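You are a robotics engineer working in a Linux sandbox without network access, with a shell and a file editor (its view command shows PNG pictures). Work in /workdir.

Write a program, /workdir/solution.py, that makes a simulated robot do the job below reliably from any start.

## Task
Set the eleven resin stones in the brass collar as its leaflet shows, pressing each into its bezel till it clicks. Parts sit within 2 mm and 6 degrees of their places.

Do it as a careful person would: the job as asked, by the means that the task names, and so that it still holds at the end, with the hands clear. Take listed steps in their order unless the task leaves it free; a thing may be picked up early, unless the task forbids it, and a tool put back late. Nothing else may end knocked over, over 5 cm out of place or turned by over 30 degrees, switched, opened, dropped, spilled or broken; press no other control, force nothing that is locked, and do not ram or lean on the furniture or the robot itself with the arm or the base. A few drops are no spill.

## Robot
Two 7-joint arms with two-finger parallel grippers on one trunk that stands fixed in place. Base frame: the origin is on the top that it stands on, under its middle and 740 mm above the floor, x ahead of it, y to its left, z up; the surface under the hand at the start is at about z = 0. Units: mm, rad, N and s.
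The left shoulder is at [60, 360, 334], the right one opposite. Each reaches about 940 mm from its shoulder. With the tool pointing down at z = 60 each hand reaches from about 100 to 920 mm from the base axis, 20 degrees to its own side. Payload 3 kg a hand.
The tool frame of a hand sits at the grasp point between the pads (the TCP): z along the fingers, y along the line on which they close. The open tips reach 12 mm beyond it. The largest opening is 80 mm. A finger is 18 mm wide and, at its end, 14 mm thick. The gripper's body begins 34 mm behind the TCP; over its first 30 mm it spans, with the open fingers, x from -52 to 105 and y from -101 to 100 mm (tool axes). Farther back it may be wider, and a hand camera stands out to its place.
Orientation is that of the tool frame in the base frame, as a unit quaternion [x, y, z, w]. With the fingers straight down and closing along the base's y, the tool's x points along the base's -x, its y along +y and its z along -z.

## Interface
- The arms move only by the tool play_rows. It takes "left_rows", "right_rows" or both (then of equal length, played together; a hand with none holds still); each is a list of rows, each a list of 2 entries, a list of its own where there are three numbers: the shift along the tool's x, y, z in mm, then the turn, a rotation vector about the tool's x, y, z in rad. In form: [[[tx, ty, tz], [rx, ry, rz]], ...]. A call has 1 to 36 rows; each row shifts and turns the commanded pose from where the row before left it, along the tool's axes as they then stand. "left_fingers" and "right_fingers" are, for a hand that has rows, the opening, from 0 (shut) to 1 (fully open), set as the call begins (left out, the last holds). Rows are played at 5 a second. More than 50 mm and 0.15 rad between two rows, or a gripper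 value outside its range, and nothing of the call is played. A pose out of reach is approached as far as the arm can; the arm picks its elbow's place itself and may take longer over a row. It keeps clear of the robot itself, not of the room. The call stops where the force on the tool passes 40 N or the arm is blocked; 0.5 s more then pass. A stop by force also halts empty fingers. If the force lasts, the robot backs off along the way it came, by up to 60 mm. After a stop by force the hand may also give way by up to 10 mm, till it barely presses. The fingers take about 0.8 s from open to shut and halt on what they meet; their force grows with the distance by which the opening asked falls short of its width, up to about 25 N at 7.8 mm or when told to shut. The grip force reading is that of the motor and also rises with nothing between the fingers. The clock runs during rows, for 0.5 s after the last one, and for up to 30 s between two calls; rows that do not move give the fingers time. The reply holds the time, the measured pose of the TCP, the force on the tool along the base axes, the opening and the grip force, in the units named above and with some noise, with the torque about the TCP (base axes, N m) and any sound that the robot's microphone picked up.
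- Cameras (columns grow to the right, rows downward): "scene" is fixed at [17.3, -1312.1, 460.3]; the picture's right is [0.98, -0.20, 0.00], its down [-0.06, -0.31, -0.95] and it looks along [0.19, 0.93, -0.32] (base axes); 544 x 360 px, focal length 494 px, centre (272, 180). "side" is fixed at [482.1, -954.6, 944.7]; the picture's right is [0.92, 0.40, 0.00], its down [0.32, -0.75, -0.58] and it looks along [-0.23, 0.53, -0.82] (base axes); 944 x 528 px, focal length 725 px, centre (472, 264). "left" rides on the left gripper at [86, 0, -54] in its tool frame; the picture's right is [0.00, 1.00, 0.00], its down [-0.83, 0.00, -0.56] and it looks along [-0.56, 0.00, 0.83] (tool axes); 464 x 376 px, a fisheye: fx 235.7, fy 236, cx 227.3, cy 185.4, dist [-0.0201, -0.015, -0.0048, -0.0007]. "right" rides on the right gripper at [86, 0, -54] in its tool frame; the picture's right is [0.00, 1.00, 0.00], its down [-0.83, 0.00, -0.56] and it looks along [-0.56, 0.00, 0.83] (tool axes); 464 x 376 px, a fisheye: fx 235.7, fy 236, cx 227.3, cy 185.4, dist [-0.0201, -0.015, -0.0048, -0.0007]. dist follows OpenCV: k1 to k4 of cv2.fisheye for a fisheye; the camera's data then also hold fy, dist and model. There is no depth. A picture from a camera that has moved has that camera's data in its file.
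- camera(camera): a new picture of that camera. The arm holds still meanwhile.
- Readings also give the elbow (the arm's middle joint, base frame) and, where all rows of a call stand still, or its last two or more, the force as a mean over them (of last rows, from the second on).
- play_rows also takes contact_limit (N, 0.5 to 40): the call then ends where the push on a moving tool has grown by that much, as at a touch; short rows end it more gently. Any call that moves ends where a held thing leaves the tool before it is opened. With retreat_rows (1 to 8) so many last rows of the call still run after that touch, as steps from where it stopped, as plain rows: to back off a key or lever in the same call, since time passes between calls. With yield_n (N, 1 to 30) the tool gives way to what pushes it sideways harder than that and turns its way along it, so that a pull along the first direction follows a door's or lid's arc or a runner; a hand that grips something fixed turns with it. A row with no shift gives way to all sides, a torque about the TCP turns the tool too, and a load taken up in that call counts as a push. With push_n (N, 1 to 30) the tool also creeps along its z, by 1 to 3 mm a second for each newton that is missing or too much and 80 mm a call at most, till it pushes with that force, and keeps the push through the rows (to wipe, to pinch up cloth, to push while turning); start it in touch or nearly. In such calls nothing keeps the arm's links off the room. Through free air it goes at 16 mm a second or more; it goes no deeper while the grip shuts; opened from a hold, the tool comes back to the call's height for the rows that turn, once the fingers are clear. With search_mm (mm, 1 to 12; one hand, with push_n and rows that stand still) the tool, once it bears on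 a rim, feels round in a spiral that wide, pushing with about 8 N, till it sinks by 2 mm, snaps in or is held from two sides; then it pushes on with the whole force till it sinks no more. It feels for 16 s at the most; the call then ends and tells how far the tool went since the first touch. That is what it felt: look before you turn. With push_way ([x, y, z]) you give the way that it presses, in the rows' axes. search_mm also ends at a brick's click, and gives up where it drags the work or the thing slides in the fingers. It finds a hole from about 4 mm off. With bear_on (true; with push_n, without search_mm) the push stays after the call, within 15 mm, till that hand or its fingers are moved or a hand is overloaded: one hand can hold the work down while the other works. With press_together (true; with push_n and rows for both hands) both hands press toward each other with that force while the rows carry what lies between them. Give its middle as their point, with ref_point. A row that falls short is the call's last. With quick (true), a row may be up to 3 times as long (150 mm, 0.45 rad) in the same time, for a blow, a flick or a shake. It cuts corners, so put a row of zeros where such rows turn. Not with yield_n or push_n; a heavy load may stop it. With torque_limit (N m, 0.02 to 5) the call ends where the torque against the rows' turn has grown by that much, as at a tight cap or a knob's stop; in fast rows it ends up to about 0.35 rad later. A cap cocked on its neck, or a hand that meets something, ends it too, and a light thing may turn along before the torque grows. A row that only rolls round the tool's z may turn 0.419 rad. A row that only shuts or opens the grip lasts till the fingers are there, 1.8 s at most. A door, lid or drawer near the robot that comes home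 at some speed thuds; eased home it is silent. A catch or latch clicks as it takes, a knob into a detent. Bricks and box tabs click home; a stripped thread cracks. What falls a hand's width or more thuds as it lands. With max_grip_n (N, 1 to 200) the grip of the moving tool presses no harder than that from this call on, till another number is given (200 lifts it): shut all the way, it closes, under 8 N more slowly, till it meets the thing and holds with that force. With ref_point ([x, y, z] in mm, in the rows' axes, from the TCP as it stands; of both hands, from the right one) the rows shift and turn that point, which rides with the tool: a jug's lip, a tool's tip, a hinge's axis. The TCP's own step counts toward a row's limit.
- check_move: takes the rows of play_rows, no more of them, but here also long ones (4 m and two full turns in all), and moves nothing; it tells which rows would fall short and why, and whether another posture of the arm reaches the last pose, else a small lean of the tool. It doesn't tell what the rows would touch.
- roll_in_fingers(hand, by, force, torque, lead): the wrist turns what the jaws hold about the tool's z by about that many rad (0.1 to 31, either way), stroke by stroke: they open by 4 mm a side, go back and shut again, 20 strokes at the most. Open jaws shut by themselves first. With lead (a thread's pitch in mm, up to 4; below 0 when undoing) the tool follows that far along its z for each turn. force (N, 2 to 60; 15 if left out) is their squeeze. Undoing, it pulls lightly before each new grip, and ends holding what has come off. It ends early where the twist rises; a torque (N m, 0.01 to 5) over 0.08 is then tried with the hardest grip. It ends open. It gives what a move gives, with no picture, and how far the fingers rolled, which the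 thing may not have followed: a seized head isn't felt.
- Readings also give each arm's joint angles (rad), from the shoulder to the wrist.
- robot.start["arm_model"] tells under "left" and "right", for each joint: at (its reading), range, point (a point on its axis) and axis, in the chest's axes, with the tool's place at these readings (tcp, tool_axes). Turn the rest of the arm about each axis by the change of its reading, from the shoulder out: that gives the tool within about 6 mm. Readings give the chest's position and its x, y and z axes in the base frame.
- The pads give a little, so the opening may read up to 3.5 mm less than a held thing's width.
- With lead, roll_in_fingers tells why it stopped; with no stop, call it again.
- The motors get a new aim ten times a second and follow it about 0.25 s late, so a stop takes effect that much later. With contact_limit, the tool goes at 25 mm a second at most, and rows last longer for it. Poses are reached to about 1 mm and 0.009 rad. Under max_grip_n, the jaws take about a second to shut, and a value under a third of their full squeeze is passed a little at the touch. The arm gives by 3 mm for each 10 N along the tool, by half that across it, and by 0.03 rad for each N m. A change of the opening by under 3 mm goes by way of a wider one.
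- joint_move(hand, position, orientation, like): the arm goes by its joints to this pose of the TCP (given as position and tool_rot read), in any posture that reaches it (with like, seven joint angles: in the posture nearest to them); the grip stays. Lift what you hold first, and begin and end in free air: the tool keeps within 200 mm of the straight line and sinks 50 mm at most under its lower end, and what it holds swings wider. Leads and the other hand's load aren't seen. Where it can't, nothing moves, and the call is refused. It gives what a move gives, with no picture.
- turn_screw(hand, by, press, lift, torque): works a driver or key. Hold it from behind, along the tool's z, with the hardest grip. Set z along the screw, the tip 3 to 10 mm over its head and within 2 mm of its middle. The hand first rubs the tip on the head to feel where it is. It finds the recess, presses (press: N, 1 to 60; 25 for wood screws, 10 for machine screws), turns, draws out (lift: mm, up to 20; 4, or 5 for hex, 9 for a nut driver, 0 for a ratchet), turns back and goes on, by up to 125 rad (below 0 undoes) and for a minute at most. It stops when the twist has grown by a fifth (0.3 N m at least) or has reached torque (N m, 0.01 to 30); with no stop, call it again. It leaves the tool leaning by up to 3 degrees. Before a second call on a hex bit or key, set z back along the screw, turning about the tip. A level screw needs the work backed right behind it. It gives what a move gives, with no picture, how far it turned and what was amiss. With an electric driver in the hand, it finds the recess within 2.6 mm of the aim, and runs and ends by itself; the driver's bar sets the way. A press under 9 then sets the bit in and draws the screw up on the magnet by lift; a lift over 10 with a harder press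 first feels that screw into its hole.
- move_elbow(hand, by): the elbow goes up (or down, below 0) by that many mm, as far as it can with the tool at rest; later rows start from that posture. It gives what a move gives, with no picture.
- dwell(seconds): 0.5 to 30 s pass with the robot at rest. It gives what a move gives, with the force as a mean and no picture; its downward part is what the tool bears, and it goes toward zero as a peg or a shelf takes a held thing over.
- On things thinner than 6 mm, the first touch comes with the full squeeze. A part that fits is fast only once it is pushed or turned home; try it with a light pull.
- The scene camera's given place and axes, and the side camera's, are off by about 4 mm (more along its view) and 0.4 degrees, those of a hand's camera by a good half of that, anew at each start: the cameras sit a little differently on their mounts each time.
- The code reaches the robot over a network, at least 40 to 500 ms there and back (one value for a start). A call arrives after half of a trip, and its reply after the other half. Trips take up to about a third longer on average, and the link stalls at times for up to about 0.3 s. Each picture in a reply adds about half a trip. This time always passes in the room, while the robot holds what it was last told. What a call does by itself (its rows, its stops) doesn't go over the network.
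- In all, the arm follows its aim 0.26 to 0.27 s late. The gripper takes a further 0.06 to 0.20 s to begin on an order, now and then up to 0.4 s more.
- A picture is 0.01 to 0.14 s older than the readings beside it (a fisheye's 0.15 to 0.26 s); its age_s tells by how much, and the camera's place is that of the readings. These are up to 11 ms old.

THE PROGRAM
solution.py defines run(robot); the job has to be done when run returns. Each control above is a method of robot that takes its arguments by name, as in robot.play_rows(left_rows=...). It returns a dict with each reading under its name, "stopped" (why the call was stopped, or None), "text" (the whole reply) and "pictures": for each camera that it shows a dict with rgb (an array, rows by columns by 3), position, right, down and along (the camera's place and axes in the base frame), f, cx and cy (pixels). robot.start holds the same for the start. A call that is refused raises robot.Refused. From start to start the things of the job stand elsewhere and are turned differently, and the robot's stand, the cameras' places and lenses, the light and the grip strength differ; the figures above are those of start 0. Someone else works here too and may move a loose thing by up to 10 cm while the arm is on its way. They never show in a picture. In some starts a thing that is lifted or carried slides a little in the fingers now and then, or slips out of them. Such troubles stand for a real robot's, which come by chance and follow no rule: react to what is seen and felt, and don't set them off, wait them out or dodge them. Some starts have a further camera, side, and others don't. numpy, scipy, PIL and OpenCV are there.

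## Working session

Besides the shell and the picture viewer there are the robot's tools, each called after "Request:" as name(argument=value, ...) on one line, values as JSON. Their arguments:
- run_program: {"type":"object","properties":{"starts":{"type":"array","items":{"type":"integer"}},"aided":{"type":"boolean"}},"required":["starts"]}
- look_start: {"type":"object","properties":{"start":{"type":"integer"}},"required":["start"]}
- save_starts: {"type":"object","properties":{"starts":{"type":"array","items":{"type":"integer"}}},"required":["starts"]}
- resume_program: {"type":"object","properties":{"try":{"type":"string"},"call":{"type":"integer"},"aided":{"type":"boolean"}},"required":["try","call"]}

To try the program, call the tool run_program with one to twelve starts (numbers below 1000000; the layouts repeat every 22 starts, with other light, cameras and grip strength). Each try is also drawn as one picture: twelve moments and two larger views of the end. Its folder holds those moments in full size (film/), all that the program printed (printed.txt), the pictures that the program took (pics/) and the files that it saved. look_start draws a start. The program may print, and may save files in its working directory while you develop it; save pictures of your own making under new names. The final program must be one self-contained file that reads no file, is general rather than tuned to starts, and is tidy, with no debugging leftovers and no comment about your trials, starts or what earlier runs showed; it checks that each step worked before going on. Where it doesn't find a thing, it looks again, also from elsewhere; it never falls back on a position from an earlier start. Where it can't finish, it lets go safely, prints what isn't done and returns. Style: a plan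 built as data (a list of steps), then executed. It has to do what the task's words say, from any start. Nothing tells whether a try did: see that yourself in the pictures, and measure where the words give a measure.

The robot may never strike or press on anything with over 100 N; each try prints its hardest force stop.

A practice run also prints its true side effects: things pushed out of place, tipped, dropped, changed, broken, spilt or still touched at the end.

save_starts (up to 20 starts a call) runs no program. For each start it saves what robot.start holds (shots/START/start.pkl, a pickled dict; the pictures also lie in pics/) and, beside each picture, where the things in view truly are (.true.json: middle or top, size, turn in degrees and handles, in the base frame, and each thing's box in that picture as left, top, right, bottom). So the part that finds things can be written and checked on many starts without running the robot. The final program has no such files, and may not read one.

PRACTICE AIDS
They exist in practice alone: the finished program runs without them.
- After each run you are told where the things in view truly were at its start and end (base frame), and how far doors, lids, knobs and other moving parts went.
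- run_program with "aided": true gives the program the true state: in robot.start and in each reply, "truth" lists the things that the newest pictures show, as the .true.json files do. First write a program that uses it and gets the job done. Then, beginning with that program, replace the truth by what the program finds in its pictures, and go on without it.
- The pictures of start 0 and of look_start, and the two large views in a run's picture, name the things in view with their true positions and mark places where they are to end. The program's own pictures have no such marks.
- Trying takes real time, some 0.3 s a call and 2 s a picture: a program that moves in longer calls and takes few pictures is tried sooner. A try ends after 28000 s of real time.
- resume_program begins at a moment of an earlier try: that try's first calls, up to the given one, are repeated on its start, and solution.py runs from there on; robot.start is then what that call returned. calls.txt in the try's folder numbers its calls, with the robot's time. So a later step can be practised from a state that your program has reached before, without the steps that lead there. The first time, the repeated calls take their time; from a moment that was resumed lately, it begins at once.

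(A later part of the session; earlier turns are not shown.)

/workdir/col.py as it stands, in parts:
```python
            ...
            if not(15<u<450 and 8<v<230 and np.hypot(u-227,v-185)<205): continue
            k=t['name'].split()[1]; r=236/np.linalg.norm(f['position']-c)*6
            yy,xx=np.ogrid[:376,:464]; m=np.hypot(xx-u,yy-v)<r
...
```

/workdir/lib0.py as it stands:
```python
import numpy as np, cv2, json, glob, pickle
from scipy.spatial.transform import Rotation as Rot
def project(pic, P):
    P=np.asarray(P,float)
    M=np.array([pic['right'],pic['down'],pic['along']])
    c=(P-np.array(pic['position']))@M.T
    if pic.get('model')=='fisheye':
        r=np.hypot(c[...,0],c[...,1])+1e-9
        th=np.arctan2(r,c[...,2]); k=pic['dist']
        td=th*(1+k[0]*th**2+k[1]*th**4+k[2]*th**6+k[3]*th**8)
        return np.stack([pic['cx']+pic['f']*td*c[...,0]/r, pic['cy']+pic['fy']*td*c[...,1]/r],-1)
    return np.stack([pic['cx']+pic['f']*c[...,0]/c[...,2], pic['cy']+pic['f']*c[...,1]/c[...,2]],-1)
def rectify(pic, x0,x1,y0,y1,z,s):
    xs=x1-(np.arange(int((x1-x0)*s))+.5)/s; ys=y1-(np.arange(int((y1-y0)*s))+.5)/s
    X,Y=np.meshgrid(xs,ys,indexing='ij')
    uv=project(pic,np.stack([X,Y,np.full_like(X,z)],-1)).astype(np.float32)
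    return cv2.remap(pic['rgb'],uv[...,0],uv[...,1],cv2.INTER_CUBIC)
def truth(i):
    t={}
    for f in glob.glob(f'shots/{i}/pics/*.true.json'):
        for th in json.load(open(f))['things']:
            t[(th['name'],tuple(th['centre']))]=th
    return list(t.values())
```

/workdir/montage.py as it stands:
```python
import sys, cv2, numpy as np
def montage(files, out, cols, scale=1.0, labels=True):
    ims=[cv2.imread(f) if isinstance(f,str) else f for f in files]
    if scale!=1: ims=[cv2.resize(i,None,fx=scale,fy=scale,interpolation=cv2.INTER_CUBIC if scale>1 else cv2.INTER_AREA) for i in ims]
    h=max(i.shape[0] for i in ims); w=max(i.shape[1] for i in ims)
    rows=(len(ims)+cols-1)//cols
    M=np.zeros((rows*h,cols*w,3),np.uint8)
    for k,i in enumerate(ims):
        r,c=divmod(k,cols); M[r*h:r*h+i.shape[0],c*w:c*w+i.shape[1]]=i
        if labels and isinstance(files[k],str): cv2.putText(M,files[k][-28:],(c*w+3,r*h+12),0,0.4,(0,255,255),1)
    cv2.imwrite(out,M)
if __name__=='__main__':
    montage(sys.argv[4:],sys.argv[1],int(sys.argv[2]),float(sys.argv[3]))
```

View /workdir/v/a.png

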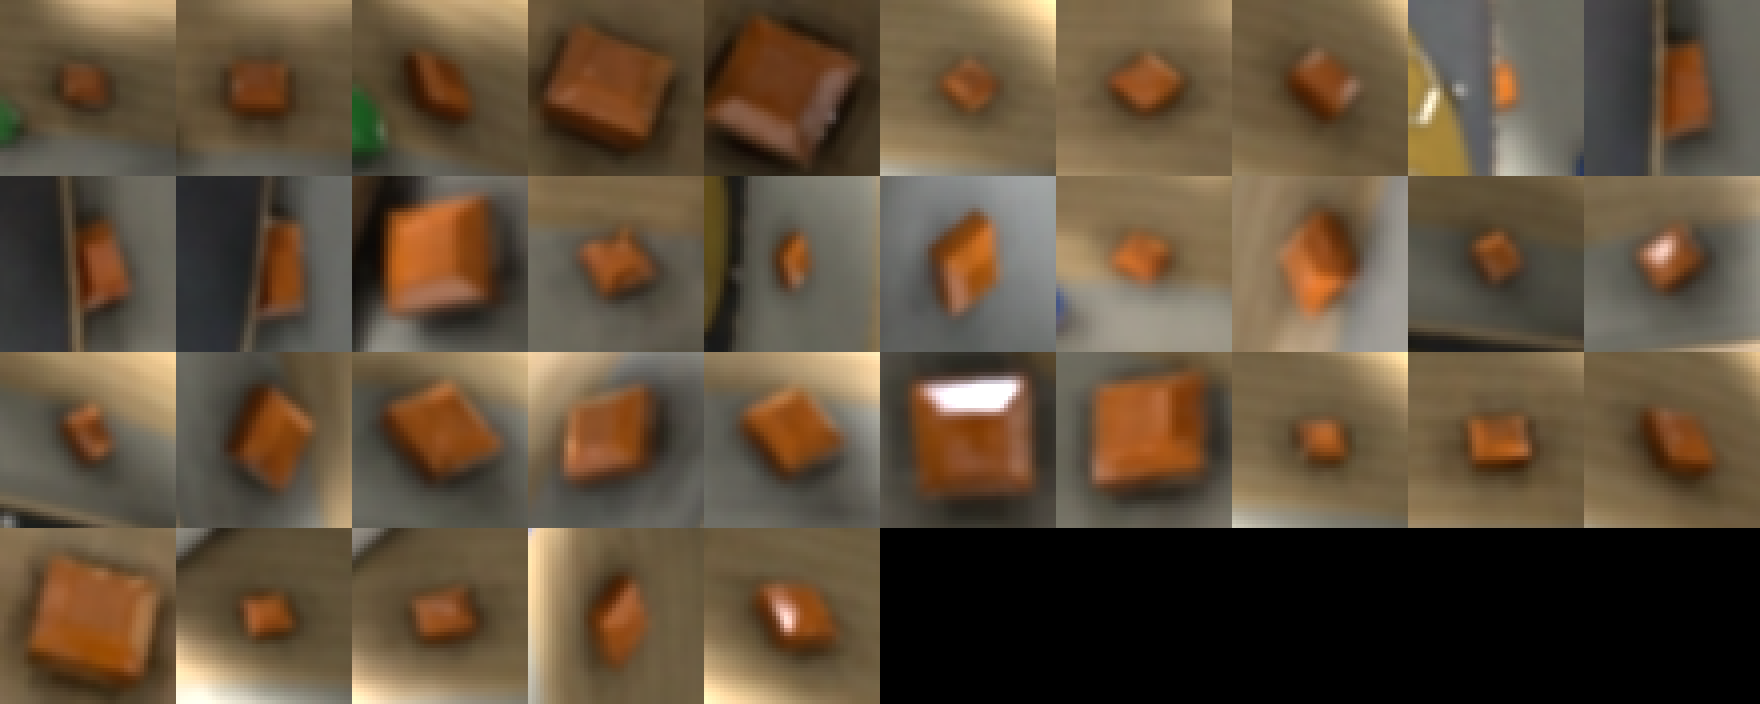

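```bash
mkdir -p /workdir/src && cd /workdir/src && cat > a_parts.py <<'EOF'
"""Set the eleven resin stones in the brass collar, in the order of its leaflet.

The right arm does the work and its hand camera does the looking. Lengths are in mm and angles
in degrees. A pose of the tool is (x, y, z, yaw, pitch, roll): all angles zero is fingers down,
closing along y, and pitch tilts the fingertips towards the side that carries the camera.
"""
import itertools
from dataclasses import dataclass, replace

import cv2
import numpy as np
from scipy.ndimage import gaussian_filter1d, map_coordinates
from scipy.optimize import least_squares
from scipy.spatial.transform import Rotation


class Setback(Exception):
    """A step did not go as intended."""


def wrap(angle, period=360.0):
    return (angle + period / 2) % period - period / 2


def heading(yaw):
    return np.array([np.cos(np.radians(yaw)), np.sin(np.radians(yaw)), 0.0])


def spin(yaw):
    return np.array([heading(yaw), heading(yaw + 90), UP]).T


def unit(vectors):
    return vectors / np.linalg.norm(vectors, axis=-1, keepdims=True)


def at_height(points, z):
    return np.c_[points[:, :2], np.broadcast_to(z, len(points))]


UP = np.array([0.0, 0.0, 1.0])


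# The stones and the collar ------------------------------------------------------------------

WALL = 8.0          # height of a stone's upright side


@dataclass(frozen=True)
class Cut:
    """A kind of stone: half sizes a and b along its own x and y, no sides if it is domed."""
    name: str
    sides: int
    a: float
    b: float
    height: float
    hues: tuple         # the range of its hue
    saturation: float   # the least saturation
    tint: tuple         # weights of red, green and blue that set it off from other things

    @property
    def period(self):
        """The turn that leaves the outline as it was, or None for a round stone."""
        return 360 / self.sides if self.sides else 180 if self.a != self.b else None

    def outline(self):
        if self.sides:
            turns = (np.arange(self.sides) + 0.5) * 360 / self.sides
            return np.array([heading(t) for t in turns]) * self.a / np.cos(np.pi / self.sides)
        return np.array([heading(t) for t in range(0, 360, 12)]) * [self.a, self.b, 0]

    def layers(self):
        """(scale of the outline, height) from the foot to the top."""
        if self.sides:
            return [(1, 0), (1, WALL), (0.75, (WALL + self.height) / 2), (0.5, self.height)]
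        dome = [(np.cos(t), WALL + (self.height - WALL) * np.sin(t)) for t in (0, 0.4, 0.8, 1.3)]
        return [(1, 0)] + dome

    def corners(self):
        outline = self.outline()
        return np.vstack([at_height(outline * scale, z) for scale, z in self.layers()])

    def width(self, yaw):
        """Width between fingers whose tool is turned by yaw against the stone."""
        return 2 * (self.outline() @ heading(yaw + 90)).max()

    def rim(self, outside, count=30):
        """Points that far outside the outline, and the outward normals there."""
        if self.sides:
            reach = self.a * np.tan(np.pi / self.sides) * np.linspace(-0.7, 0.7, count // self.sides)
            turns = np.repeat(np.arange(self.sides) * 360 / self.sides, len(reach))
            normals = np.array([heading(t) for t in turns])
            points = self.a * normals + np.tile(reach, self.sides)[:, None] * np.cross(UP, normals)
        else:
            points = self.outline()
            normals = unit(points / [self.a ** 2, self.b ** 2, 1])
        return points + outside * normals, normals


TEAL = Cut("teal", 0, 15.0, 11.0, 13.0, (160, 200), 0.25, (-1.0, 0.5, 0.5))
ORANGE = Cut("orange", 4, 9.0, 9.0, 12.0, (14, 32), 0.42, (1.0, -1.4, 0.4))
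PURPLE = Cut("purple", 0, 11.5, 8.0, 13.0, (246, 310), 0.22, (0.4, -1.0, 0.6))
RED = Cut("red", 0, 8.0, 8.0, 13.0, (-25, 14), 0.35, (1.0, -1.2, 0.2))
BLUE = Cut("blue", 0, 10.5, 10.5, 13.0, (204, 244), 0.33, (-0.5, -0.5, 1.0))
GREEN = Cut("green", 6, 10.4, 10.4, 12.0, (90, 156), 0.24, (-0.6, 1.0, -0.4))
CUTS = (TEAL, ORANGE, PURPLE, RED, BLUE, GREEN)


@dataclass(eq=False)
class Stone:
    cut: Cut
    foot: np.ndarray    # middle of its underside
    yaw: float
    match: float = 1.0  # how well its picture fits the cut, 0 to 1

    def corners(self):
        return self.cut.corners() @ spin(self.yaw).T + self.foot


@dataclass(frozen=True)
class Bezel:
    cut: Cut
    x: float
    y: float

    def __str__(self):
        return ("middle " if self.y == 0 else "left " if self.y > 0 else "right ") + self.cut.name


# The collar's own frame: origin under the teal bezel at table height, x towards the clasp.
BEZELS = [Bezel(TEAL, 0.0, 0.0)] + [
    Bezel(cut, x, side * y)
    for cut, x, y in ((ORANGE, 10.15, 36.75), (PURPLE, 31.9, 65.65), (RED, 62.4, 81.8),
                      (BLUE, -32.1, 21.35), (GREEN, -10.8, 64.8))
    for side in (1, -1)]
BOARD_TOP, SEAT, PLATE_TOP, RIM_TOP, PIN_TOP = 19.0, 23.0, 23.6, 26.3, 31.0
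BOARD = (-66.0, 179.0, 123.0)                       # from x, to x, half width
OUTER_EDGE = (48.5, 100.9, 106.7)                   # ellipses: middle x, half length, half width
INNER_EDGE = (89.7, 70.0, 69.3)
PLATE_END = 81.0
NECK = np.array([92.0, 0.0, BOARD_TOP])             # bare board inside the collar
PINS = ((-55.0, 0.0), (-11.0, 88.7), (56.0, 107.7), (82.0, 88.0), (168.0, 0.0))
LEAFLET_FOOT, LEAFLET_SLOPE, LEAFLET_TOP = 187.0, 1.6, 270.0
BENCH_HALF_WIDTH, CLUTTER_TOP = 338.0, 55.0         # other people's things stand beyond the bench


def in_ellipse(x, y, ellipse, grow=0.0):
    middle, length, width = ellipse
    return np.hypot((x - middle) / (length + grow), y / (width + grow)) < 1


def on_plate(x, y):
    return in_ellipse(x, y, OUTER_EDGE) & ~in_ellipse(x, y, INNER_EDGE) & (x < PLATE_END)


def on_board(x, y):
    return (x > BOARD[0]) & (x < BOARD[1]) & (np.abs(y) < BOARD[2])


def rim_lines():
    """Points along the tops of all the bezels' rims, and the normals there."""
    rims = [b.cut.rim(1.3 if b.cut.sides else 1.1) for b in BEZELS]
    points = np.vstack([rim + [b.x, b.y, RIM_TOP] for b, (rim, _) in zip(BEZELS, rims)])
    return points, np.vstack([normals for _, normals in rims])


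def plate_lines():
    """Points along the two edges of the brass plate, and the normals that point off it."""
    points, normals = [], []
    for (middle, length, width), extent, sign in ((OUTER_EDGE, 103, 1), (INNER_EDGE, 74, -1)):
        ring = np.array([heading(180 + t) for t in np.linspace(-extent, extent, 60)])
        points.append(ring * [length, width, 0] + [middle, 0, PLATE_TOP])
        normals.append(sign * unit(ring * [width, length, 0]))
    return np.vstack(points), np.vstack(normals)


RIM_LINES, PLATE_LINES = rim_lines(), plate_lines()


@dataclass(frozen=True)
class Collar:
    origin: np.ndarray
    yaw: float

    def to_base(self, points):
        return np.asarray(points) @ spin(self.yaw).T + self.origin

    def to_own(self, points):
        return (np.asarray(points) - self.origin) @ spin(self.yaw)

    def shifted(self, x, y, yaw):
        return Collar(self.origin + [x, y, 0], self.yaw + yaw)

    def seated(self, bezel):
        return Stone(bezel.cut, self.to_base([bezel.x, bezel.y, SEAT]), self.yaw)

    def floor(self, point):
        """Height of what a stone would lie on at that place."""
        x, y, _ = self.to_own(point)
        return self.origin[2] + (RIM_TOP - 1 if on_plate(x, y) else BOARD_TOP * on_board(x, y))


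# The hand -----------------------------------------------------------------------------------

TIP, PAD, FINGER, FULL_OPENING = 12.0, 9.0, 14.0, 80.0
LENS = np.array([86.0, 0.0, -54.0])


def axes_of(pose):
    return Rotation.from_euler("ZXY", [pose[3], pose[5], pose[4] + 180], degrees=True).as_matrix()


def pose_of(position, quaternion):
    yaw, roll, pitch = Rotation.from_quat(quaternion).as_euler("ZXY", degrees=True)
    return np.r_[position, yaw, wrap(pitch - 180), roll]


def moved(pose, shift):
    return pose + np.r_[shift, 0, 0, 0]


def holding_at(point, in_tool, yaw, pitch, roll=0.0):
    """The pose with these angles that puts a point of the tool at a point of the room."""
    pose = np.r_[point, yaw, pitch, roll]
    return moved(pose, -axes_of(pose) @ in_tool)


def shell(low, high, spacing):
    """Points over the faces of a box."""
    lines = [np.linspace(a, b, int(np.ceil((b - a) / spacing)) + 1) for a, b in zip(low, high)]
    points = np.array(list(itertools.product(*lines)))
    return points[((points == low) | (points == high)).any(axis=1)]


def finger_points():
    """One shut finger: a straight tip, then a shank that slants outwards."""
    points = shell((-PAD, 0, -34), (PAD, FINGER, TIP), 4.6)
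    points[:, 1] += np.clip(-6 - points[:, 2], 0, 20)
    return points


FINGER_POINTS = finger_points()
BODY_POINTS = np.vstack([
    shell((-20, -101, -46), (20, 101, -34), 9), shell((-31, -101, -90), (31, 101, -46), 14),
    shell((-52, -17, -82), (-31, 17, -47), 9), shell((-50, -50, -260), (50, 50, -110), 50)])
CAMERA_POINTS = np.array([(x, y, z) for x, z in ((111, -66), (96, -49), (90, -84), (76, -69))
                          for y in (-12.5, 0, 12.5)])


def fingers(opening):
    left = FINGER_POINTS + [0, opening / 2, 0]
    return left, left * [1, -1, 1]
EOF
cat > b_vision.py <<'EOF'


# Looking ------------------------------------------------------------------------------------

class Shot:
    """A picture of the hand camera, with its colours balanced on the white body of the hand."""

    def __init__(self, picture, pose, opening, mount):
        self.data = picture
        left, _, right = np.linalg.svd(np.array([picture[k] for k in ("right", "down", "along")]).T)
        self.given_axes = left @ right
        self.remount(mount)
        rgb = picture["rgb"].astype(np.float32)
        rows, columns = rgb.shape[:2]
        white = np.median(rgb[-20:, columns // 3:-columns // 3].reshape(-1, 3), axis=0) + 1
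        self.rgb = rgb * np.clip(white.mean() / white, 0.9, 1.1).astype(np.float32)
        smooth = cv2.GaussianBlur(self.rgb, (0, 0), 0.7)
        self.hue = wrap(cv2.cvtColor(smooth, cv2.COLOR_RGB2HSV)[..., 0] - 150) + 150
        self.saturation = np.ptp(smooth, axis=2) / (smooth.max(axis=2) + 8)
        self.free = self.unhidden(pose, opening)

    def remount(self, mount):
        """Correct the camera's place by a shift and a rotation vector in its own axes."""
        self.origin = np.array(self.data["position"]) + self.given_axes @ mount[:3]
        self.axes = self.given_axes @ Rotation.from_rotvec(mount[3:], degrees=True).as_matrix()

    def bent(self, angle):
        return angle * np.polyval(np.r_[self.data["dist"][::-1], 1], angle ** 2)

    def project(self, points):
        local = (points - self.origin) @ self.axes
        radius = np.hypot(local[..., 0], local[..., 1]) + 1e-9
        scale = self.bent(np.minimum(np.arctan2(radius, local[..., 2]), 1.4)) / radius
        data = self.data
        return local[..., :2] * scale[..., None] * [data["f"], data["fy"]] + [data["cx"], data["cy"]]

    def locate(self, pixel, z):
        """The point at height z that shows at this pixel."""
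        data = self.data
        offset = (pixel - [data["cx"], data["cy"]]) / [data["f"], data["fy"]]
        radius, angles = np.hypot(*offset) + 1e-9, np.linspace(0, 1.4, 400)
        angle = np.interp(radius, self.bent(angles), angles)
        ray = self.axes @ np.r_[offset / radius * np.sin(angle), np.cos(angle)]
        return self.origin + ray * (z - self.origin[2]) / min(ray[2], -0.05)

    def unhidden(self, pose, opening):
        """Mask of the pixels that show the room, not the hand or the lens's black border."""
        mask = np.zeros(self.hue.shape, np.uint8)
        cv2.circle(mask, (int(self.data["cx"]), int(self.data["cy"])), int(0.97 * self.data["f"]), 1, -1)
        for part in (*fingers(opening), shell((-31, -101, -60), (31, 101, -34), 20)):
            pixels = self.project(part @ axes_of(pose).T + pose[:3])
            cv2.fillConvexPoly(mask, cv2.convexHull(pixels.astype(np.int32)), 0)
        return cv2.erode(mask, np.ones((9, 9), np.uint8), borderValue=0)

    def shows(self, pixels):
        return self.sample(self.free, pixels, order=0) > 0

    @staticmethod
    def sample(image, pixels, order=1):
        return map_coordinates(image, [pixels[..., 1], pixels[..., 0]], order=order)

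    def profiles(self, image, pixels, normals, reach):
        """The image's values along lines through the pixels, and the distances along them."""
        steps = np.arange(-reach, reach + 0.1, 0.25)
        return self.sample(image, pixels[:, None] + steps[:, None] * normals[:, None]), steps


def half_level(profiles):
    """Where each profile falls from its first level to its last, in pixels from its middle."""
    first, last = profiles[:, :3].mean(axis=1), profiles[:, -3:].mean(axis=1)
    share = np.clip((profiles - last[:, None]) / (first - last + 1e-6)[:, None], 0, 1)
    return (share.sum(axis=1) - profiles.shape[1] / 2) * 0.25, first, last


def spot_collar(shot):
    """A rough place of the collar from the shape of its brass plate, or None."""
    cell, half = 3.0, 42
    cells = np.arange(-170, 171) * cell
    x, y = np.meshgrid(cells + shot.origin[0], cells + shot.origin[1], indexing="ij")
    pixels = shot.project(np.dstack([x, y, np.full_like(x, PLATE_TOP)]))
    hue, saturation = shot.sample(shot.hue, pixels, 0), shot.sample(shot.saturation, pixels)
    brass = (hue > 38) & (hue < 62) & (saturation > 0.42)
    bright = shot.sample(shot.rgb[..., 0], pixels)
    dark = (saturation < 0.25) & (bright < 100) & shot.shows(pixels)
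    evidence = (brass * 1.0 - dark).astype(np.float32)
    u, v = np.meshgrid(*[np.arange(-half, half + 1) * cell] * 2, indexing="ij")
    best = (0.45, None)
    for yaw in range(-180, 180, 4):
        own = np.dstack([u, v, 0 * u]) @ spin(yaw) + [OUTER_EDGE[0], 0, 0]
        plate = on_plate(own[..., 0], own[..., 1])
        ground = in_ellipse(own[..., 0], own[..., 1], OUTER_EDGE, 14) & ~plate
        pattern = (plate / plate.sum() - ground / ground.sum()).astype(np.float32) / 2
        scores = cv2.matchTemplate(evidence, pattern, cv2.TM_CCORR)
        i, j = np.unravel_index(scores.argmax(), scores.shape)
        if scores[i, j] > best[0]:
            middle = np.array([x[i + half, 0], y[0, j + half], 0])
            best = (scores[i, j], Collar(middle - OUTER_EDGE[0] * heading(yaw), yaw))
    return best[1]


def trace_collar(shot, collar, reach):
    """Find the collar's lines within reach (pixels) of where they should be.

    Returns the points of the collar that were seen, their pixels and the lines' normals there.
    """
    found = []
    for lines in (RIM_LINES, PLATE_LINES):
        own, outward = lines
        points = collar.to_base(own)
        pixels = shot.project(points)
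        along = shot.project(collar.to_base(own + 0.1 * np.cross(UP, outward))) - pixels
        normals = unit(along[:, ::-1] * [-1, 1])
        if lines is RIM_LINES:
            values, steps = shot.profiles(1 - shot.saturation, pixels, normals, reach + 2)
            base = np.maximum(values[:, :3].mean(axis=1), values[:, -3:].mean(axis=1))
            rise = values.max(axis=1) - base
            weights = np.clip(values - (base + 0.35 * rise)[:, None], 0, None)
            offsets = weights @ steps / (weights.sum(axis=1) + 1e-9)
            good = (base < 0.65) & (rise > 0.1)
        else:
            offsets, brass, board = half_level(shot.profiles(shot.rgb[..., 0], pixels, normals, reach + 2)[0])
            side_hidden = ((shot.origin - points) * (outward @ spin(collar.yaw).T)).sum(axis=1) < 10
            good = (brass > 1.5 * board) & side_hidden
        good &= shot.shows(pixels)
        found.append((own[good], (pixels + offsets[:, None] * normals)[good], normals[good]))
    return [np.vstack(part) for part in zip(*found)]


def fit_collar(shots, collar, reaches, mount=None):
    """Refine the collar's place and, if one is given, the camera's mount.

    Returns both, and the number of traced points in each picture that agree with the fit.
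    """
    def apply(change):
        if mount is not None:
            for shot in shots:
                shot.remount(mount + change[3:])
        return collar.shifted(*change[:3])

    def misses(change):
        trial = apply(change)
        parts = [((shot.project(trial.to_base(own)) - pixels) * normals).sum(axis=1)
                 for shot, (own, pixels, normals) in zip(shots, traces)]
        return np.concatenate(parts + [0.1 * change])

    change = np.zeros(3 if mount is None else 9)
    for reach in reaches:
        traces = [trace_collar(shot, apply(change), reach) for shot in shots]
        change = least_squares(misses, change, loss="soft_l1", f_scale=0.3).x
    agreeing = (np.abs(misses(change)[:-len(change)]) < 0.7).sum() / len(shots)
    return apply(change), None if mount is None else mount + change[3:], agreeing


def silhouette(pixels, count=48):
    """Points spread round the hull of the pixels, as weights of them, and their normals."""
    hull = cv2.convexHull(pixels.astype(np.float32), returnPoints=False).ravel()
    sides = pixels[np.roll(hull, -1)] - pixels[hull]
    ends = np.r_[0, np.cumsum(np.linalg.norm(sides, axis=1))]
    place = np.interp((np.arange(count) + 0.5) / count * ends[-1], ends, np.arange(len(ends)))
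    side, weights = place.astype(int), np.zeros((count, len(pixels)))
    weights[np.arange(count), hull[side]] = 1 - place % 1
    weights[np.arange(count), np.roll(hull, -1)[side]] += place % 1
    return weights, unit(sides[side, ::-1] * [1, -1])


def fit_stone(shot, stone, reaches=(3, 2, 2)):
    """Refine a stone's place and turn on its outline in the picture; its height is kept."""
    corners = stone.cut.corners()
    tint = shot.rgb @ np.array(stone.cut.tint, np.float32)
    brightness = shot.rgb.sum(axis=2) + 15

    def pixels_at(change):
        return shot.project(corners @ spin(stone.yaw + change[2]).T + stone.foot + [*change[:2], 0])

    def misses(change):
        gaps = ((weights @ pixels_at(change) - edges) * normals).sum(axis=1) + change[3]
        return np.r_[gaps[sharp], change * [0.01, 0.01, 0.02, 0.3]]

    change = np.zeros(4)
    for reach in reaches:
        weights, normals = silhouette(pixels_at(change))
        expected = weights @ pixels_at(change) + change[3] * normals
        values, steps = shot.profiles(tint, expected, normals, reach + 2.5)
        share = values / shot.profiles(brightness, expected, normals, reach + 2.5)[0].clip(15)
        fall = -gaussian_filter1d(share, 3, axis=1, order=1)[:, 10:-10]
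        steepest = fall.argmax(axis=1) + 10
        window = np.take_along_axis(values, steepest[:, None] + np.arange(-9, 10), axis=1)
        edges = expected + (steps[steepest] + half_level(window)[0])[:, None] * normals
        sharp = fall.max(axis=1) > 0.004
        change = least_squares(misses, change, loss="cauchy", f_scale=0.4).x
    match = (np.abs(misses(change)[:-4]) < 0.8).sum() / len(sharp)
    return Stone(stone.cut, stone.foot + [*change[:2], 0], stone.yaw + change[2], match)


def patches(shot, cut):
    """The hulls of the picture's patches of that stone's colour."""
    mask = (shot.hue > cut.hues[0]) & (shot.hue < cut.hues[1]) & (shot.saturation > cut.saturation)
    mask = cv2.morphologyEx(mask.astype(np.uint8), cv2.MORPH_OPEN, np.ones((3, 3), np.uint8))
    mask = cv2.morphologyEx(mask, cv2.MORPH_CLOSE, np.ones((3, 3), np.uint8))
    contours, _ = cv2.findContours(mask, cv2.RETR_EXTERNAL, cv2.CHAIN_APPROX_NONE)
    return [cv2.convexHull(c)[:, 0].astype(np.float32) for c in contours if cv2.contourArea(c) > 15]


def stone_from_patch(shot, cut, hull, floor):
    """The stone, lying at that height, that would give this patch; None if the size is wrong."""
    moments = cv2.moments(hull)
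    middle = np.array([moments["m10"], moments["m01"]]) / moments["m00"]
    foot = shot.locate(middle, floor + 5.5) - 5.5 * UP
    ways = np.array([heading(t)[:2] for t in range(0, 360, 10)]).T
    guesses = [Stone(cut, foot, yaw) for yaw in np.arange(0, cut.period or 1, 7.5)]

    def unlikeness(stone):
        excess = (shot.project(stone.corners()) @ ways).max(axis=0) - (hull @ ways).max(axis=0)
        return np.std(excess + np.roll(excess, 18))

    guess = min(guesses, key=unlikeness)
    area = cv2.contourArea(cv2.convexHull(shot.project(guess.corners()).astype(np.float32)))
    return fit_stone(shot, guess) if 0.4 < moments["m00"] / area < 1.6 else None


def find_stones(shot, collar):
    """The stones on and round the board that this picture shows."""
    stones = []
    for cut in CUTS:
        for hull in patches(shot, cut):
            middle = hull.mean(axis=0)
            floor = collar.floor(shot.locate(middle, collar.origin[2] + BOARD_TOP + 6))
            x, y, _ = collar.to_own(shot.locate(middle, floor + 6))
            if -280 < x < LEAFLET_FOOT + 15 and abs(y) < BENCH_HALF_WIDTH + 35:
                stones.append(stone_from_patch(shot, cut, hull, floor))
    return [stone for stone in stones if stone and stone.match > 0.4]
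EOF
cd /workdir && cat > tv.py <<'EOF'
import pickle,glob,time,sys,collections
exec(open('src/a_parts.py').read()+open('src/b_vision.py').read())
np.set_printoptions(suppress=True,linewidth=200)
E=collections.defaultdict(list); ims=[]
for d in sorted(glob.glob('runs/011_*')):
    log,pics=pickle.load(open(d+'/log.pkl','rb')); t0=time.time()
    yc=[t for t in pics[0]['truth'] if t['name']=='brass collar'][0]['centre'][1]
    S=[Shot(p,pose_of(p['tcp'],p['quat']),p['gap'],np.zeros(6)) for p in pics]
    c0=spot_collar(S[0]); t1=time.time()
    c1,_,n1=fit_collar(S[:1],c0,(4,3,2))
    c,m,n=fit_collar(S[3:6]+S[1:3],c1,(7,5,3,2),np.zeros(6)); t2=time.time()
    off=c.origin-[301,yc,0]; miss=[];fp=[]
    for k,(s,p) in enumerate(zip(S,pics)):
        s.remount(m); F=find_stones(s,c); T=[t for t in p['truth'] if t['name'].endswith('stone')]
        for f in F:
            ts=[t for t in T if f.cut.name in t['name'] and np.hypot(*(f.foot-off-t['centre'])[:2])<15]
            if not ts: fp.append((k,f.cut.name,*c.to_own(f.foot)[:2].round().astype(int).tolist(),round(float(f.match),2))); continue
            t=ts[0]; dy=wrap(f.yaw-t['yaw']-(90 if f.cut.name in('teal','purple','green') else 0),f.cut.period) if f.cut.period else 0
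            near=np.linalg.norm(s.origin-f.foot)<155 and k>7
            E[(near,f.cut.name)].append([*(f.foot-off-t['centre'])[:2],dy,f.match])
        if k in(1,2):
            for t in T:
                if (t['centre'][1]>yc)==(k==1) and not any(f.cut.name in t['name'] and np.hypot(*(f.foot-off-t['centre'])[:2])<8 for f in F): miss.append((t['name'].split()[1],t['centre'][:2]))
    print(d[-3:],c0.origin[:2].round(),c0.yaw,c.origin[:2].round(1),round(c.yaw,2),m.round(1),round(n1),round(n),'t %.1f %.1f %.1f'%(t1-t0,t2-t1,time.time()-t2),'miss',miss,'fp',fp)
    if len(ims)<4: s=S[[4,9][len(ims)%2]]; ims.append((s.rgb[...,::-1]*(.4+.6*s.free[...,None])).clip(0,255).astype(np.uint8))
for k,e in sorted(E.items()):
    e=np.array(e); print(k,len(e),'mean',e.mean(0).round(2),'std',e.std(0).round(2),'max',abs(e[:,:3]).max(0).round(1),'match',np.percentile(e[:,3],[0,10,50]).round(2))
from montage import montage; montage(ims,'v/a.png',4)
EOF
OMP_NUM_THREADS=1 python tv.py
```

```text
100 [ 301. -389.] 0 [ 300.4 -388.7] -0.0 [ 0.8 -0.7 -0.6 -0.2  0.1 -0. ] 162 279 t 3.3 0.2 3.4 miss [] fp [(6, 'orange', -100, 354, 0.75), (11, 'orange', -38, 351, 0.6), (11, 'orange', -100, 359, 0.6)]
101 [ 303. -391.] 0 [ 302.6 -390.9] 0.07 [ 0.5 -1.1 -2.2 -0.2  0.1 -0. ] 164 297 t 4.3 0.2 4.2 miss [] fp [(6, 'orange', -99, 356, 0.62)]
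102 [ 301. -392.] 0 [ 301.7 -391.1] 0.02 [ 0.9  1.2 -0.8 -0.2  0.1  0.1] 172 309 t 1.4 0.2 3.0 miss [] fp [(6, 'orange', -99, 354, 0.65)]
103 [ 301. -391.] 0 [ 300.1 -388.6] 0.01 [ 2.   0.7 -2.2 -0.3  0.3  0.1] 160 286 t 0.9 0.3 3.9 miss [] fp [(6, 'orange', -99, 359, 0.69), (13, 'orange', -38, 349, 0.52)]
104 [ 304. -392.] 0 [ 301.2 -391. ] -0.02 [ 2.5 -3.3  1.  -0.3 -0.2 -0.2] 175 288 t 0.7 0.2 3.3 miss [] fp [(6, 'orange', -99, 351, 0.77), (13, 'orange', -98, 358, 0.69), (14, 'orange', -96, 349, 0.58)]
105 [ 300. -390.] 0 [ 300.1 -389.1] -0.03 [-0.9 -0.3 -1.3 -0.5  0.5  0. ] 174 292 t 0.7 0.2 3.4 miss [] fp [(6, 'orange', -99, 356, 0.71)]
106 [ 296. -190.] 0 [ 299.8 -188.7] 0.03 [-0.1  1.  -0.4 -0.3  0.   0.1] 356 328 t 0.8 0.2 3.8 miss [] fp [(6, 'orange', -100, 354, 0.75), (12, 'orange', -37, 356, 0.73)]
107 [ 301. -191.] 0 [ 301.9 -190.7] -0.06 [-1.2  0.7 -1.4 -0.1  0.2 -0.1] 335 332 t 0.8 0.3 4.1 miss [] fp [(6, 'orange', -100, 354, 0.67), (13, 'orange', -36, 346, 0.6)]
113 [ 292. -188.] 0 [ 299.8 -189.9] -0.04 [-0.7  2.   4.2 -0.3 -0.1 -0.1] 287 327 t 0.8 0.3 3.9 miss [] fp [(9, 'orange', -96, 351, 0.65), (12, 'orange', -38, 353, 0.71)]
114 [ 300. -194.] 0 [ 299.8 -189.3] -0.03 [-0.5  1.8 -2.5 -0.1  0.4 -0.2] 288 334 t 0.6 0.2 3.8 miss [] fp [(6, 'orange', -100, 356, 0.62), (13, 'orange', -36, 348, 0.6)]
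116 [ 306. -386.] 0 [ 302.1 -388.8] -0.01 [-1.9 -1.9  0.8 -0.1  0.2  0. ] 172 280 t 0.6 0.2 4.5 miss [] fp [(6, 'orange', -99, 351, 0.79), (13, 'orange', -37, 350, 0.67), (13, 'orange', -100, 356, 0.65)]
118 [ 301. -389.] 0 [ 301.2 -388.6] 0.03 [-0.2  1.6 -1.9 -0.2  0.1 -0.1] 165 288 t 0.7 0.2 4.0 miss [] fp [(6, 'orange', -100, 355, 0.65), (12, 'orange', -37, 360, 0.71), (12, 'orange', -98, 353, 0.65), (13, 'orange', -111, 375, 0.58)]
(np.False_, 'blue') 202 mean [-0.45  0.06  0.    0.9 ] std [0.78 1.3  0.   0.1 ] max [4.4 4.5 0. ] match [0.62 0.75 0.94]
(np.False_, 'green') 186 mean [0.1  1.07 0.85 0.88] std [0.92 1.41 6.46 0.13] max [ 3.5  6.6 29.8] match [0.5  0.67 0.93]
(np.False_, 'orange') 213 mean [-0.27  0.31  0.65  0.89] std [1.03 1.76 4.56 0.13] max [ 5.7  9.9 41.8] match [0.42 0.73 0.94]
(np.False_, 'purple') 193 mean [-0.51 -0.37 -1.67  0.92] std [0.84 1.65 7.93 0.09] max [ 3.5  5.9 62.2] match [0.6  0.79 0.96]
(np.False_, 'red') 205 mean [-0.23  0.38  0.    0.92] std [0.96 1.47 0.   0.1 ] max [3.7 7.  0. ] match [0.54 0.78 0.98]
(np.False_, 'teal') 96 mean [-0.16 -0.97 -2.34  0.89] std [ 0.88  1.42 11.83  0.13] max [ 3.3  5.2 71.3] match [0.46 0.72 0.94]
(True, 'blue') 10 mean [ 0.06 -0.59  0.    0.98] std [0.52 0.47 0.   0.04] max [1.  1.4 0. ] match [0.9  0.91 1.  ]
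(True, 'green') 5 mean [ 0.4  -0.11 -0.17  0.86] std [0.25 0.21 0.63 0.12] max [0.8 0.3 1. ] match [0.65 0.72 0.88]
(True, 'orange') 10 mean [0.25 0.05 0.23 0.83] std [0.29 0.45 0.76 0.12] max [0.8 0.7 2.4] match [0.58 0.71 0.82]
(True, 'purple') 14 mean [ 0.4  -0.32  0.43  0.97] std [0.48 0.45 2.2  0.04] max [1.  0.9 3.9] match [0.9  0.92 1.  ]
(True, 'red') 8 mean [0.39 0.02 0.   0.98] std [0.42 0.33 0.   0.02] max [1.4 0.6 0. ] match [0.94 0.95 1.  ]
(True, 'teal') 6 mean [ 0.46 -0.39 -1.48  0.99] std [0.12 0.29 1.6  0.02] max [0.6 0.8 3.3] match [0.94 0.96 1.  ]
```

```bash
cd /workdir/src && cat > c_plan.py <<'EOF'


# Room for the hand --------------------------------------------------------------------------

SHOULDER = np.array([60.0, -360.0, 334.0])
LEAST_SPAN = 216.0                                  # shoulder to wrist with the elbow fully bent
COLUMNS = (((66.0, -354.0), 99.0), ((0.0, 0.0), 80.0))      # keep-outs: arm's foot, camera pole
FINGER_LEEWAY = 8.0                                 # the fingers may come this much closer to them
MARGINS = (4, 2, 1, 0)
GRIP_HEIGHT = 3.8                                   # of the pads' lower corner over a stone's foot
CARRY_HEIGHT = 50.0                                 # of the fingertips on their way


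def bearing_of(point):
    return np.degrees(np.arctan2(point[1] - SHOULDER[1], point[0] - SHOULDER[0]))


def twist_of(pose):
    """The tool's yaw against the direction in which the arm points."""
    return wrap(pose[3] - bearing_of(pose))


def wrist_span(position, axes):
    """Distance from the shoulder to the wrist joint, with the elbow up."""
    along = axes[:, 2]
    flange = position - 207 * along - SHOULDER
    wrist = flange - 88 * heading(bearing_of(position))
    for _ in range(4):
        span, way = np.linalg.norm(wrist), unit(wrist)
        bend = np.arccos(np.clip((span ** 2 + 393 ** 2 - 327 ** 2) / (2 * 393 * span), -1, 1)) + 0.21
        forearm = way * np.cos(bend) - unit(UP - way * way[2]) * np.sin(bend)
        wrist = flange - 88 * unit(forearm - along * (forearm @ along))
    return np.linalg.norm(wrist)


class Terrain:
    """A height map, in the collar's frame, of all that the hand has to keep clear of."""
    CORNER, SIZE = np.array([-330, -520]), (760, 1040)

    def __init__(self, collar, stones):
        self.collar = collar
        x, y = np.meshgrid(*[c + np.arange(n) for c, n in zip(self.CORNER, self.SIZE)], indexing="ij", sparse=True)
        heights = np.zeros(self.SIZE, np.float32)
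        heights[(np.abs(x - 133) < 14) & (np.abs(y) < 148)] = 7             # the board's brackets
        heights[on_board(x, y)] = BOARD_TOP
        heights[in_ellipse(x, y, INNER_EDGE, 9) & ~in_ellipse(x, y, INNER_EDGE)] = PLATE_TOP
        heights[on_plate(x, y)] = RIM_TOP
        for pin_x, pin_y in PINS:
            heights[np.hypot(x - pin_x, np.abs(y) - pin_y) < 2.6] = PIN_TOP
        heights = np.maximum(heights, CLUTTER_TOP * (np.abs(y) > BENCH_HALF_WIDTH))
        heights = np.maximum(heights, np.minimum((x - LEAFLET_FOOT) * LEAFLET_SLOPE, LEAFLET_TOP))
        heights = heights.astype(np.float32)
        for stone in stones:
            for scale, z in stone.cut.layers()[1:]:
                layer = collar.to_own(scale * stone.cut.outline() @ spin(stone.yaw).T + stone.foot)
                cells = np.round(layer[:, 1::-1] - self.CORNER[::-1]).astype(np.int32)
                cv2.fillConvexPoly(heights, cells, float(layer[0, 2] + min(z + 1.5, stone.cut.height)))
        self.grown = {m: cv2.dilate(heights, cv2.getStructuringElement(cv2.MORPH_ELLIPSE, (2 * m + 1,) * 2))
                      for m in (*MARGINS, 7)}

    def gap(self, points, margin):
        """Least height of the points over the map, with everything on it widened by margin."""
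        own = self.collar.to_own(points)
        cells = np.clip(np.round(own[:, :2] - self.CORNER).astype(int), 0, np.subtract(self.SIZE, 1))
        return (own[:, 2] - self.grown[margin][cells[:, 0], cells[:, 1]]).min()

    def admits(self, pose, opening, margin, load=None):
        """Whether the arm can put the hand there, with a load (points in the tool's frame)."""
        axes = axes_of(pose)
        if abs(twist_of(pose)) > 108 or wrist_span(pose[:3], axes) < LEAST_SPAN:
            return False
        tips = np.vstack(fingers(opening)) @ axes.T + pose[:3]
        body = np.vstack([BODY_POINTS, CAMERA_POINTS]) @ axes.T + pose[:3]
        for centre, radius in COLUMNS:
            for points, least in ((body, radius), (tips, radius - FINGER_LEEWAY)):
                if np.linalg.norm(points[:, :2] - centre, axis=1).min() < least + margin / 2:
                    return False
        return (self.gap(tips, margin) > 0.3 and self.gap(body, 7 if margin > 1 else 4) > 1.5 + margin
                and (load is None or self.gap(load @ axes.T + pose[:3], margin // 2) > -0.6))


@dataclass(frozen=True)
class Grip:
    """How the hand meets a stone."""
    turn: float             # the tool's yaw against the stone's
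    pitch: float
    roll: float = 0.0
    aside: float = 0.0      # the stone lies this far off the middle, and the closing sweeps it in
    lean: float = 1.0       # the hand comes and goes along its own axis (1) or upright (0)
    play: float = 4.0       # between each open finger and the stone
    height: float = GRIP_HEIGHT

    def width(self, stone):
        return stone.cut.width(self.turn)

    def opening(self, stone):
        return self.width(stone) + 2 * (abs(self.aside) + self.play)

    def pose(self, stone):
        """The pads' lower corners go just behind the middle of the stone's side."""
        yaw, sense = stone.yaw + self.turn, -1 if self.pitch < 0 else 1
        lead = sense * min(PAD, 0.7 / np.tan(np.radians(abs(self.pitch) + 0.1)))
        corner = stone.foot + self.height * UP + lead * heading(yaw)
        return holding_at(corner, [-sense * PAD, self.aside, TIP], yaw, self.pitch, self.roll)

    def load(self, stone):
        """The stone's foot and shoulder in the tool's frame, once it is held."""
        pose = replace(self, aside=0.0).pose(stone)
        return (stone.corners()[:2 * len(stone.cut.outline())] - pose[:3]) @ axes_of(pose)

    def raised(self, stone, rise):
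        slant = self.lean * np.tan(np.radians(self.pitch)) * heading(stone.yaw + self.turn)
        return moved(self.pose(stone), rise * (UP + slant))

    def hover(self, stone, collar):
        rise = collar.origin[2] + CARRY_HEIGHT - stone.foot[2] - self.height
        return self.raised(stone, max(rise, 20))

    def fits(self, stone, terrain, margin, lowest=0.0):
        """Whether there is room on the whole way down, with open fingers and with the stone."""
        top = self.hover(stone, terrain.collar)[2] - self.pose(stone)[2]
        rises = [lowest] + [r for r in (4, 9, 15, 22, 31) if lowest < r < top] + [top]
        poses = [self.raised(stone, rise) for rise in rises]
        opening, width, load = self.opening(stone), self.width(stone), self.load(stone)
        return (all(terrain.admits(pose, opening, margin) for pose in poses)
                and terrain.admits(poses[0], (opening + width) / 2, margin)
                and all(terrain.admits(pose, width, margin, load if rise > 3 else None)
                        for pose, rise in zip(poses, rises)))


def square_turns(cut):
    """The tool's yaws against a stone at which the pads lie flat on its sides."""
    if cut.period is None:
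        return np.arange(-180.0, 180.0, 10.0)
    return wrap(np.arange(0, 360, cut.period) + (90 if cut.sides else 0))


def awkwardness(grip, stone, margin):
    twist = twist_of(grip.pose(stone))
    return (abs(grip.pitch - 25) / 5 + (twist / 45) ** 2 + abs(grip.roll) / 3 + abs(grip.aside) / 4
            + (1 - grip.lean) + {4: 0, 2: 2, 1: 5, 0: 12}[margin])


def ranked(grips, stone, terrain, margins, extra=lambda grip: 0, lowest=0.0):
    """The grips that fit, the handiest and roomiest first."""
    near = [g for g in grips if abs(wrap(stone.yaw + g.turn - bearing_of(stone.foot))) < 110]
    options = [(awkwardness(g, stone, m) + extra(g), g, m) for g in near for m in margins]
    given = set()
    for _, grip, margin in sorted(options, key=lambda option: option[0]):
        if grip not in given and grip.fits(stone, terrain, margin, lowest):
            given.add(grip)
            yield grip


def setting_grips(target, terrain, pitch):
    """Ways to bring a stone, held at that pitch, down into its bezel."""
    grips = [Grip(turn, pitch, lean=0.0, play=1.5) for turn in square_turns(target.cut)]
    return ranked(grips, target, terrain, MARGINS, lowest=1.5)


def direct_grips(stone, target, terrain):
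    """Pairs of a grip that takes the stone up and one that sets it."""
    setting = {}
    grips = [Grip(turn, pitch, lean=lean) for turn in square_turns(stone.cut)
             for pitch in (25, 30, 20, 35, 15) for lean in (1.0, 0.0)]
    for grip in ranked(grips, stone, terrain, (4, 2)):
        if grip.pitch not in setting:
            setting[grip.pitch] = next(setting_grips(target, terrain, grip.pitch), None)
        if setting[grip.pitch]:
            yield grip, setting[grip.pitch]


def rough_grips(stone, terrain):
    """Any grips that get the stone off an awkward place."""
    cut = stone.cut
    skews = [0] if cut.period is None else [0, -10, 10] if cut.sides else np.arange(-80, 100, 10)
    grips = {}
    for turn, skew, pitch, lean, aside in itertools.product(
            square_turns(cut), skews, (-15, 0, 10, 20, 25, 30, 35, 40, 44, 48), (1.0, 0.0), (0, -1, 1, -2, 2)):
        reach = (FULL_OPENING - cut.width(turn + skew)) / 2 - 3
        grips[Grip(turn + skew, pitch, 0.0, aside * reach / 2, lean, 3.0, 2.5)] = abs(skew) / 8
    return ranked(grips, stone, terrain, (4, 2, 1), extra=grips.get)
EOF
cd /workdir && cat > tp.py <<'EOF'
import pickle,glob,time,sys,collections
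from lib0 import truth
exec(open('src/a_parts.py').read()+open('src/c_plan.py').read())
np.set_printoptions(suppress=True,linewidth=200)
def layout(i):
    S={}
    for t in truth(i):
        if t['name'].endswith('stone'):
            cut=[c for c in CUTS if c.name in t['name']][0]
            S[tuple(t['centre'])]=Stone(cut,np.r_[t['centre'][:2],0],t['yaw']+(90 if cut.name in('teal','purple','green') else 0))
    return Collar(np.array([301,-190 if i in(3,4,18,19,20) else -390,0.]),0),list(S.values())
def sg(g,s): return f"a{twist_of(g.pose(s)):.0f} p{g.pitch} r{g.roll:.0f} s{g.aside:.0f} l{g.lean:.0f} sk{wrap(g.turn-square_turns(s.cut)[0],s.cut.period or 10):.0f}"
if __name__=='__main__':
  for yc in (0,3):
    c,S=layout(yc)
    for k,b in enumerate(BEZELS):
        T=Terrain(c,[c.seated(q) for q in BEZELS[:k]]); t=c.seated(b); out=[]
        for p in (15,20,25,30,35):
            g=next(setting_grips(t,T,p),None); out.append('-' if g is None else f"{g.turn:.0f}/{max(m for m in MARGINS if g.fits(t,T,m,1.5))}")
        print(b,out,end='; ')
    print()
  for i in range(22):
    c,S=layout(i); out=[]; t0=time.time()
    for s in S:
        k=[n for n,b in enumerate(BEZELS) if b.cut is s.cut][-1]
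        T=Terrain(c,[q for q in S if q is not s]+[c.seated(q) for q in BEZELS[:k]])
        if next(direct_grips(s,c.seated(BEZELS[k]),T),None): continue
        T=Terrain(c,[q for q in S if q is not s]); g=next(rough_grips(s,T),None)
        out.append(f"{s.cut.name[:2]}({s.foot[0]:.0f},{s.foot[1]:.0f}) "+(sg(g,s)+f" m{max(m for m in MARGINS if g.fits(s,T,m))}" if g else 'NONE'))
    print(i,'%.0fs'%(time.time()-t0),' | '.join(out),flush=True)
EOF
OMP_NUM_THREADS=1 python tp.py
```

```text
middle teal ['-', '0/4', '0/4', '0/4', '0/4']; left orange ['0/0', '90/4', '90/4', '90/4', '90/4']; right orange ['-90/4', '-90/4', '-90/4', '-90/4', '-90/4']; left purple ['-', '-', '0/2', '0/4', '0/4']; right purple ['-', '-', '0/2', '0/4', '0/4']; left red ['40/4', '40/4', '40/4', '-10/4', '-10/4']; right red ['-40/4', '-40/4', '-40/4', '-40/4', '-40/4']; left blue ['-', '-', '0/4', '0/4', '0/4']; right blue ['-', '-', '-10/4', '-10/4', '-10/4']; left green ['-', '-30/4', '-30/4', '-30/4', '-30/4']; right green ['-', '30/4', '30/4', '30/4', '30/4']; 
middle teal ['0/4', '0/4', '0/4', '0/4', '0/4']; left orange ['90/4', '90/4', '90/4', '90/4', '90/4']; right orange ['90/4', '90/4', '90/4', '90/4', '90/4']; left purple ['-', '-', '0/2', '0/4', '0/4']; right purple ['-', '-', '0/2', '0/4', '0/4']; left red ['40/4', '40/4', '40/4', '40/4', '40/4']; right red ['-40/4', '-40/4', '-40/4', '20/4', '20/4']; left blue ['20/4', '20/4', '20/4', '20/4', '20/4']; right blue ['20/4', '30/4', '30/4', '30/4', '30/4']; left green ['90/4', '90/4', '90/4', '90/4', '90/4']; right green ['30/2', '30/4', '30/4', '30/4', '30/4']; 
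0 4s or(194,-284) a-36 p35 r0 s-13 l1 sk-10 m4 | gr(361,-250) a57 p0 r0 s0 l1 sk10 m2
1 23s pu(286,-254) a63 p48 r0 s0 l1 sk-20 m1 | bl(208,-350) NONE
2 3s or(138,-252) a-48 p48 r0 s-13 l1 sk10 m4
3 22s te(411,-441) a63 p10 r0 s0 l1 sk0 m4 | or(170,-250) a15 p40 r0 s0 l1 sk0 m2 | re(167,-350) NONE | bl(195,-294) a-50 p35 r0 s-13 l1 sk0 m4
4 10s te(414,-412) a36 p25 r0 s0 l1 sk-20 m4 | pu(400,-340) a49 p20 r0 s0 l1 sk-10 m4 | pu(110,-81) a25 p-15 r0 s0 l1 sk0 m4 | re(162,-257) a41 p35 r0 s15 l1 sk0 m4
5 6s or(218,-504) a60 p25 r0 s13 l1 sk-10 m4 | pu(161,-197) a-57 p30 r0 s0 l1 sk40 m4 | bl(156,-248) a3 p44 r0 s0 l1 sk0 m4
6 17s or(147,-230) a-40 p35 r0 s0 l1 sk10 m4 | bl(180,-349) NONE
7 15s te(415,-643) a75 p25 r0 s-13 l1 sk-10 m4 | or(135,-258) a-23 p48 r0 s-27 l1 sk-10 m1 | re(254,-524) a-51 p-15 r0 s-14 l0 sk0 m4
8 20s or(148,-276) a-39 p48 r0 s-28 l1 sk0 m1 | pu(364,-245) a-85 p20 r0 s0 l1 sk-40 m4 | bl(185,-333) NONE
9 20s or(180,-284) a-47 p35 r0 s-27 l1 sk-10 m1 | pu(168,-203) a-60 p30 r0 s0 l1 sk20 m4 | bl(216,-326) NONE
10 8s te(349,-643) a89 p25 r0 s0 l1 sk10 m4 | pu(349,-528) a-61 p40 r0 s0 l1 sk40 m2 | pu(154,-223) a33 p35 r0 s0 l1 sk-40 m4
11 2s 
12 13s or(177,-351) NONE | or(216,-497) a49 p25 r0 s0 l1 sk-10 m2 | pu(116,-207) a6 p35 r0 s0 l1 sk-40 m4 | re(470,-174) a-24 p-15 r0 s0 l1 sk0 m4
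13 10s re(148,-433) a36 p48 r0 s29 l1 sk0 m4
14 12s re(221,-485) a40 p20 r0 s29 l1 sk0 m4 | re(429,-132) a-56 p25 r0 s29 l1 sk0 m4
15 21s or(141,-225) a-14 p40 r0 s0 l1 sk0 m4 | bl(167,-337) NONE | gr(395,-252) NONE
16 6s or(283,-253) a-101 p20 r0 s-14 l0 sk0 m1 | pu(256,-100) a46 p0 r0 s0 l1 sk-20 m4
17 10s or(261,-245) a74 p35 r0 s0 l1 sk-10 m2 | pu(264,-527) a-52 p44 r0 s0 l1 sk20 m1 | pu(205,-134) a-100 p30 r0 s0 l1 sk-20 m4 | bl(218,-279) a-23 p35 r0 s0 l0 sk0 m4
18 10s or(195,-320) NONE | pu(140,-24) a-38 p25 r0 s0 l1 sk-60 m4 | re(180,-277) a43 p40 r0 s0 l1 sk0 m2 | gr(368,-43) a33 p25 r0 s0 l1 sk10 m4 | gr(284,84) a27 p10 r0 s0 l1 sk0 m4
19 23s te(382,-444) a57 p30 r0 s0 l1 sk10 m4 | pu(161,44) a2 p30 r0 s0 l1 sk-30 m4 | re(107,-257) NONE | bl(182,-284) a33 p44 r0 s0 l1 sk0 m1
20 5s or(171,-270) a-10 p44 r0 s-28 l1 sk0 m4 | pu(428,-377) a26 p20 r0 s0 l1 sk-10 m4 | pu(200,63) a26 p25 r0 s0 l1 sk-30 m4
21 3s pu(340,-248) a70 p30 r0 s0 l1 sk-10 m4 | gr(439,-200) a-14 p20 r0 s0 l1 sk-10 m4
```

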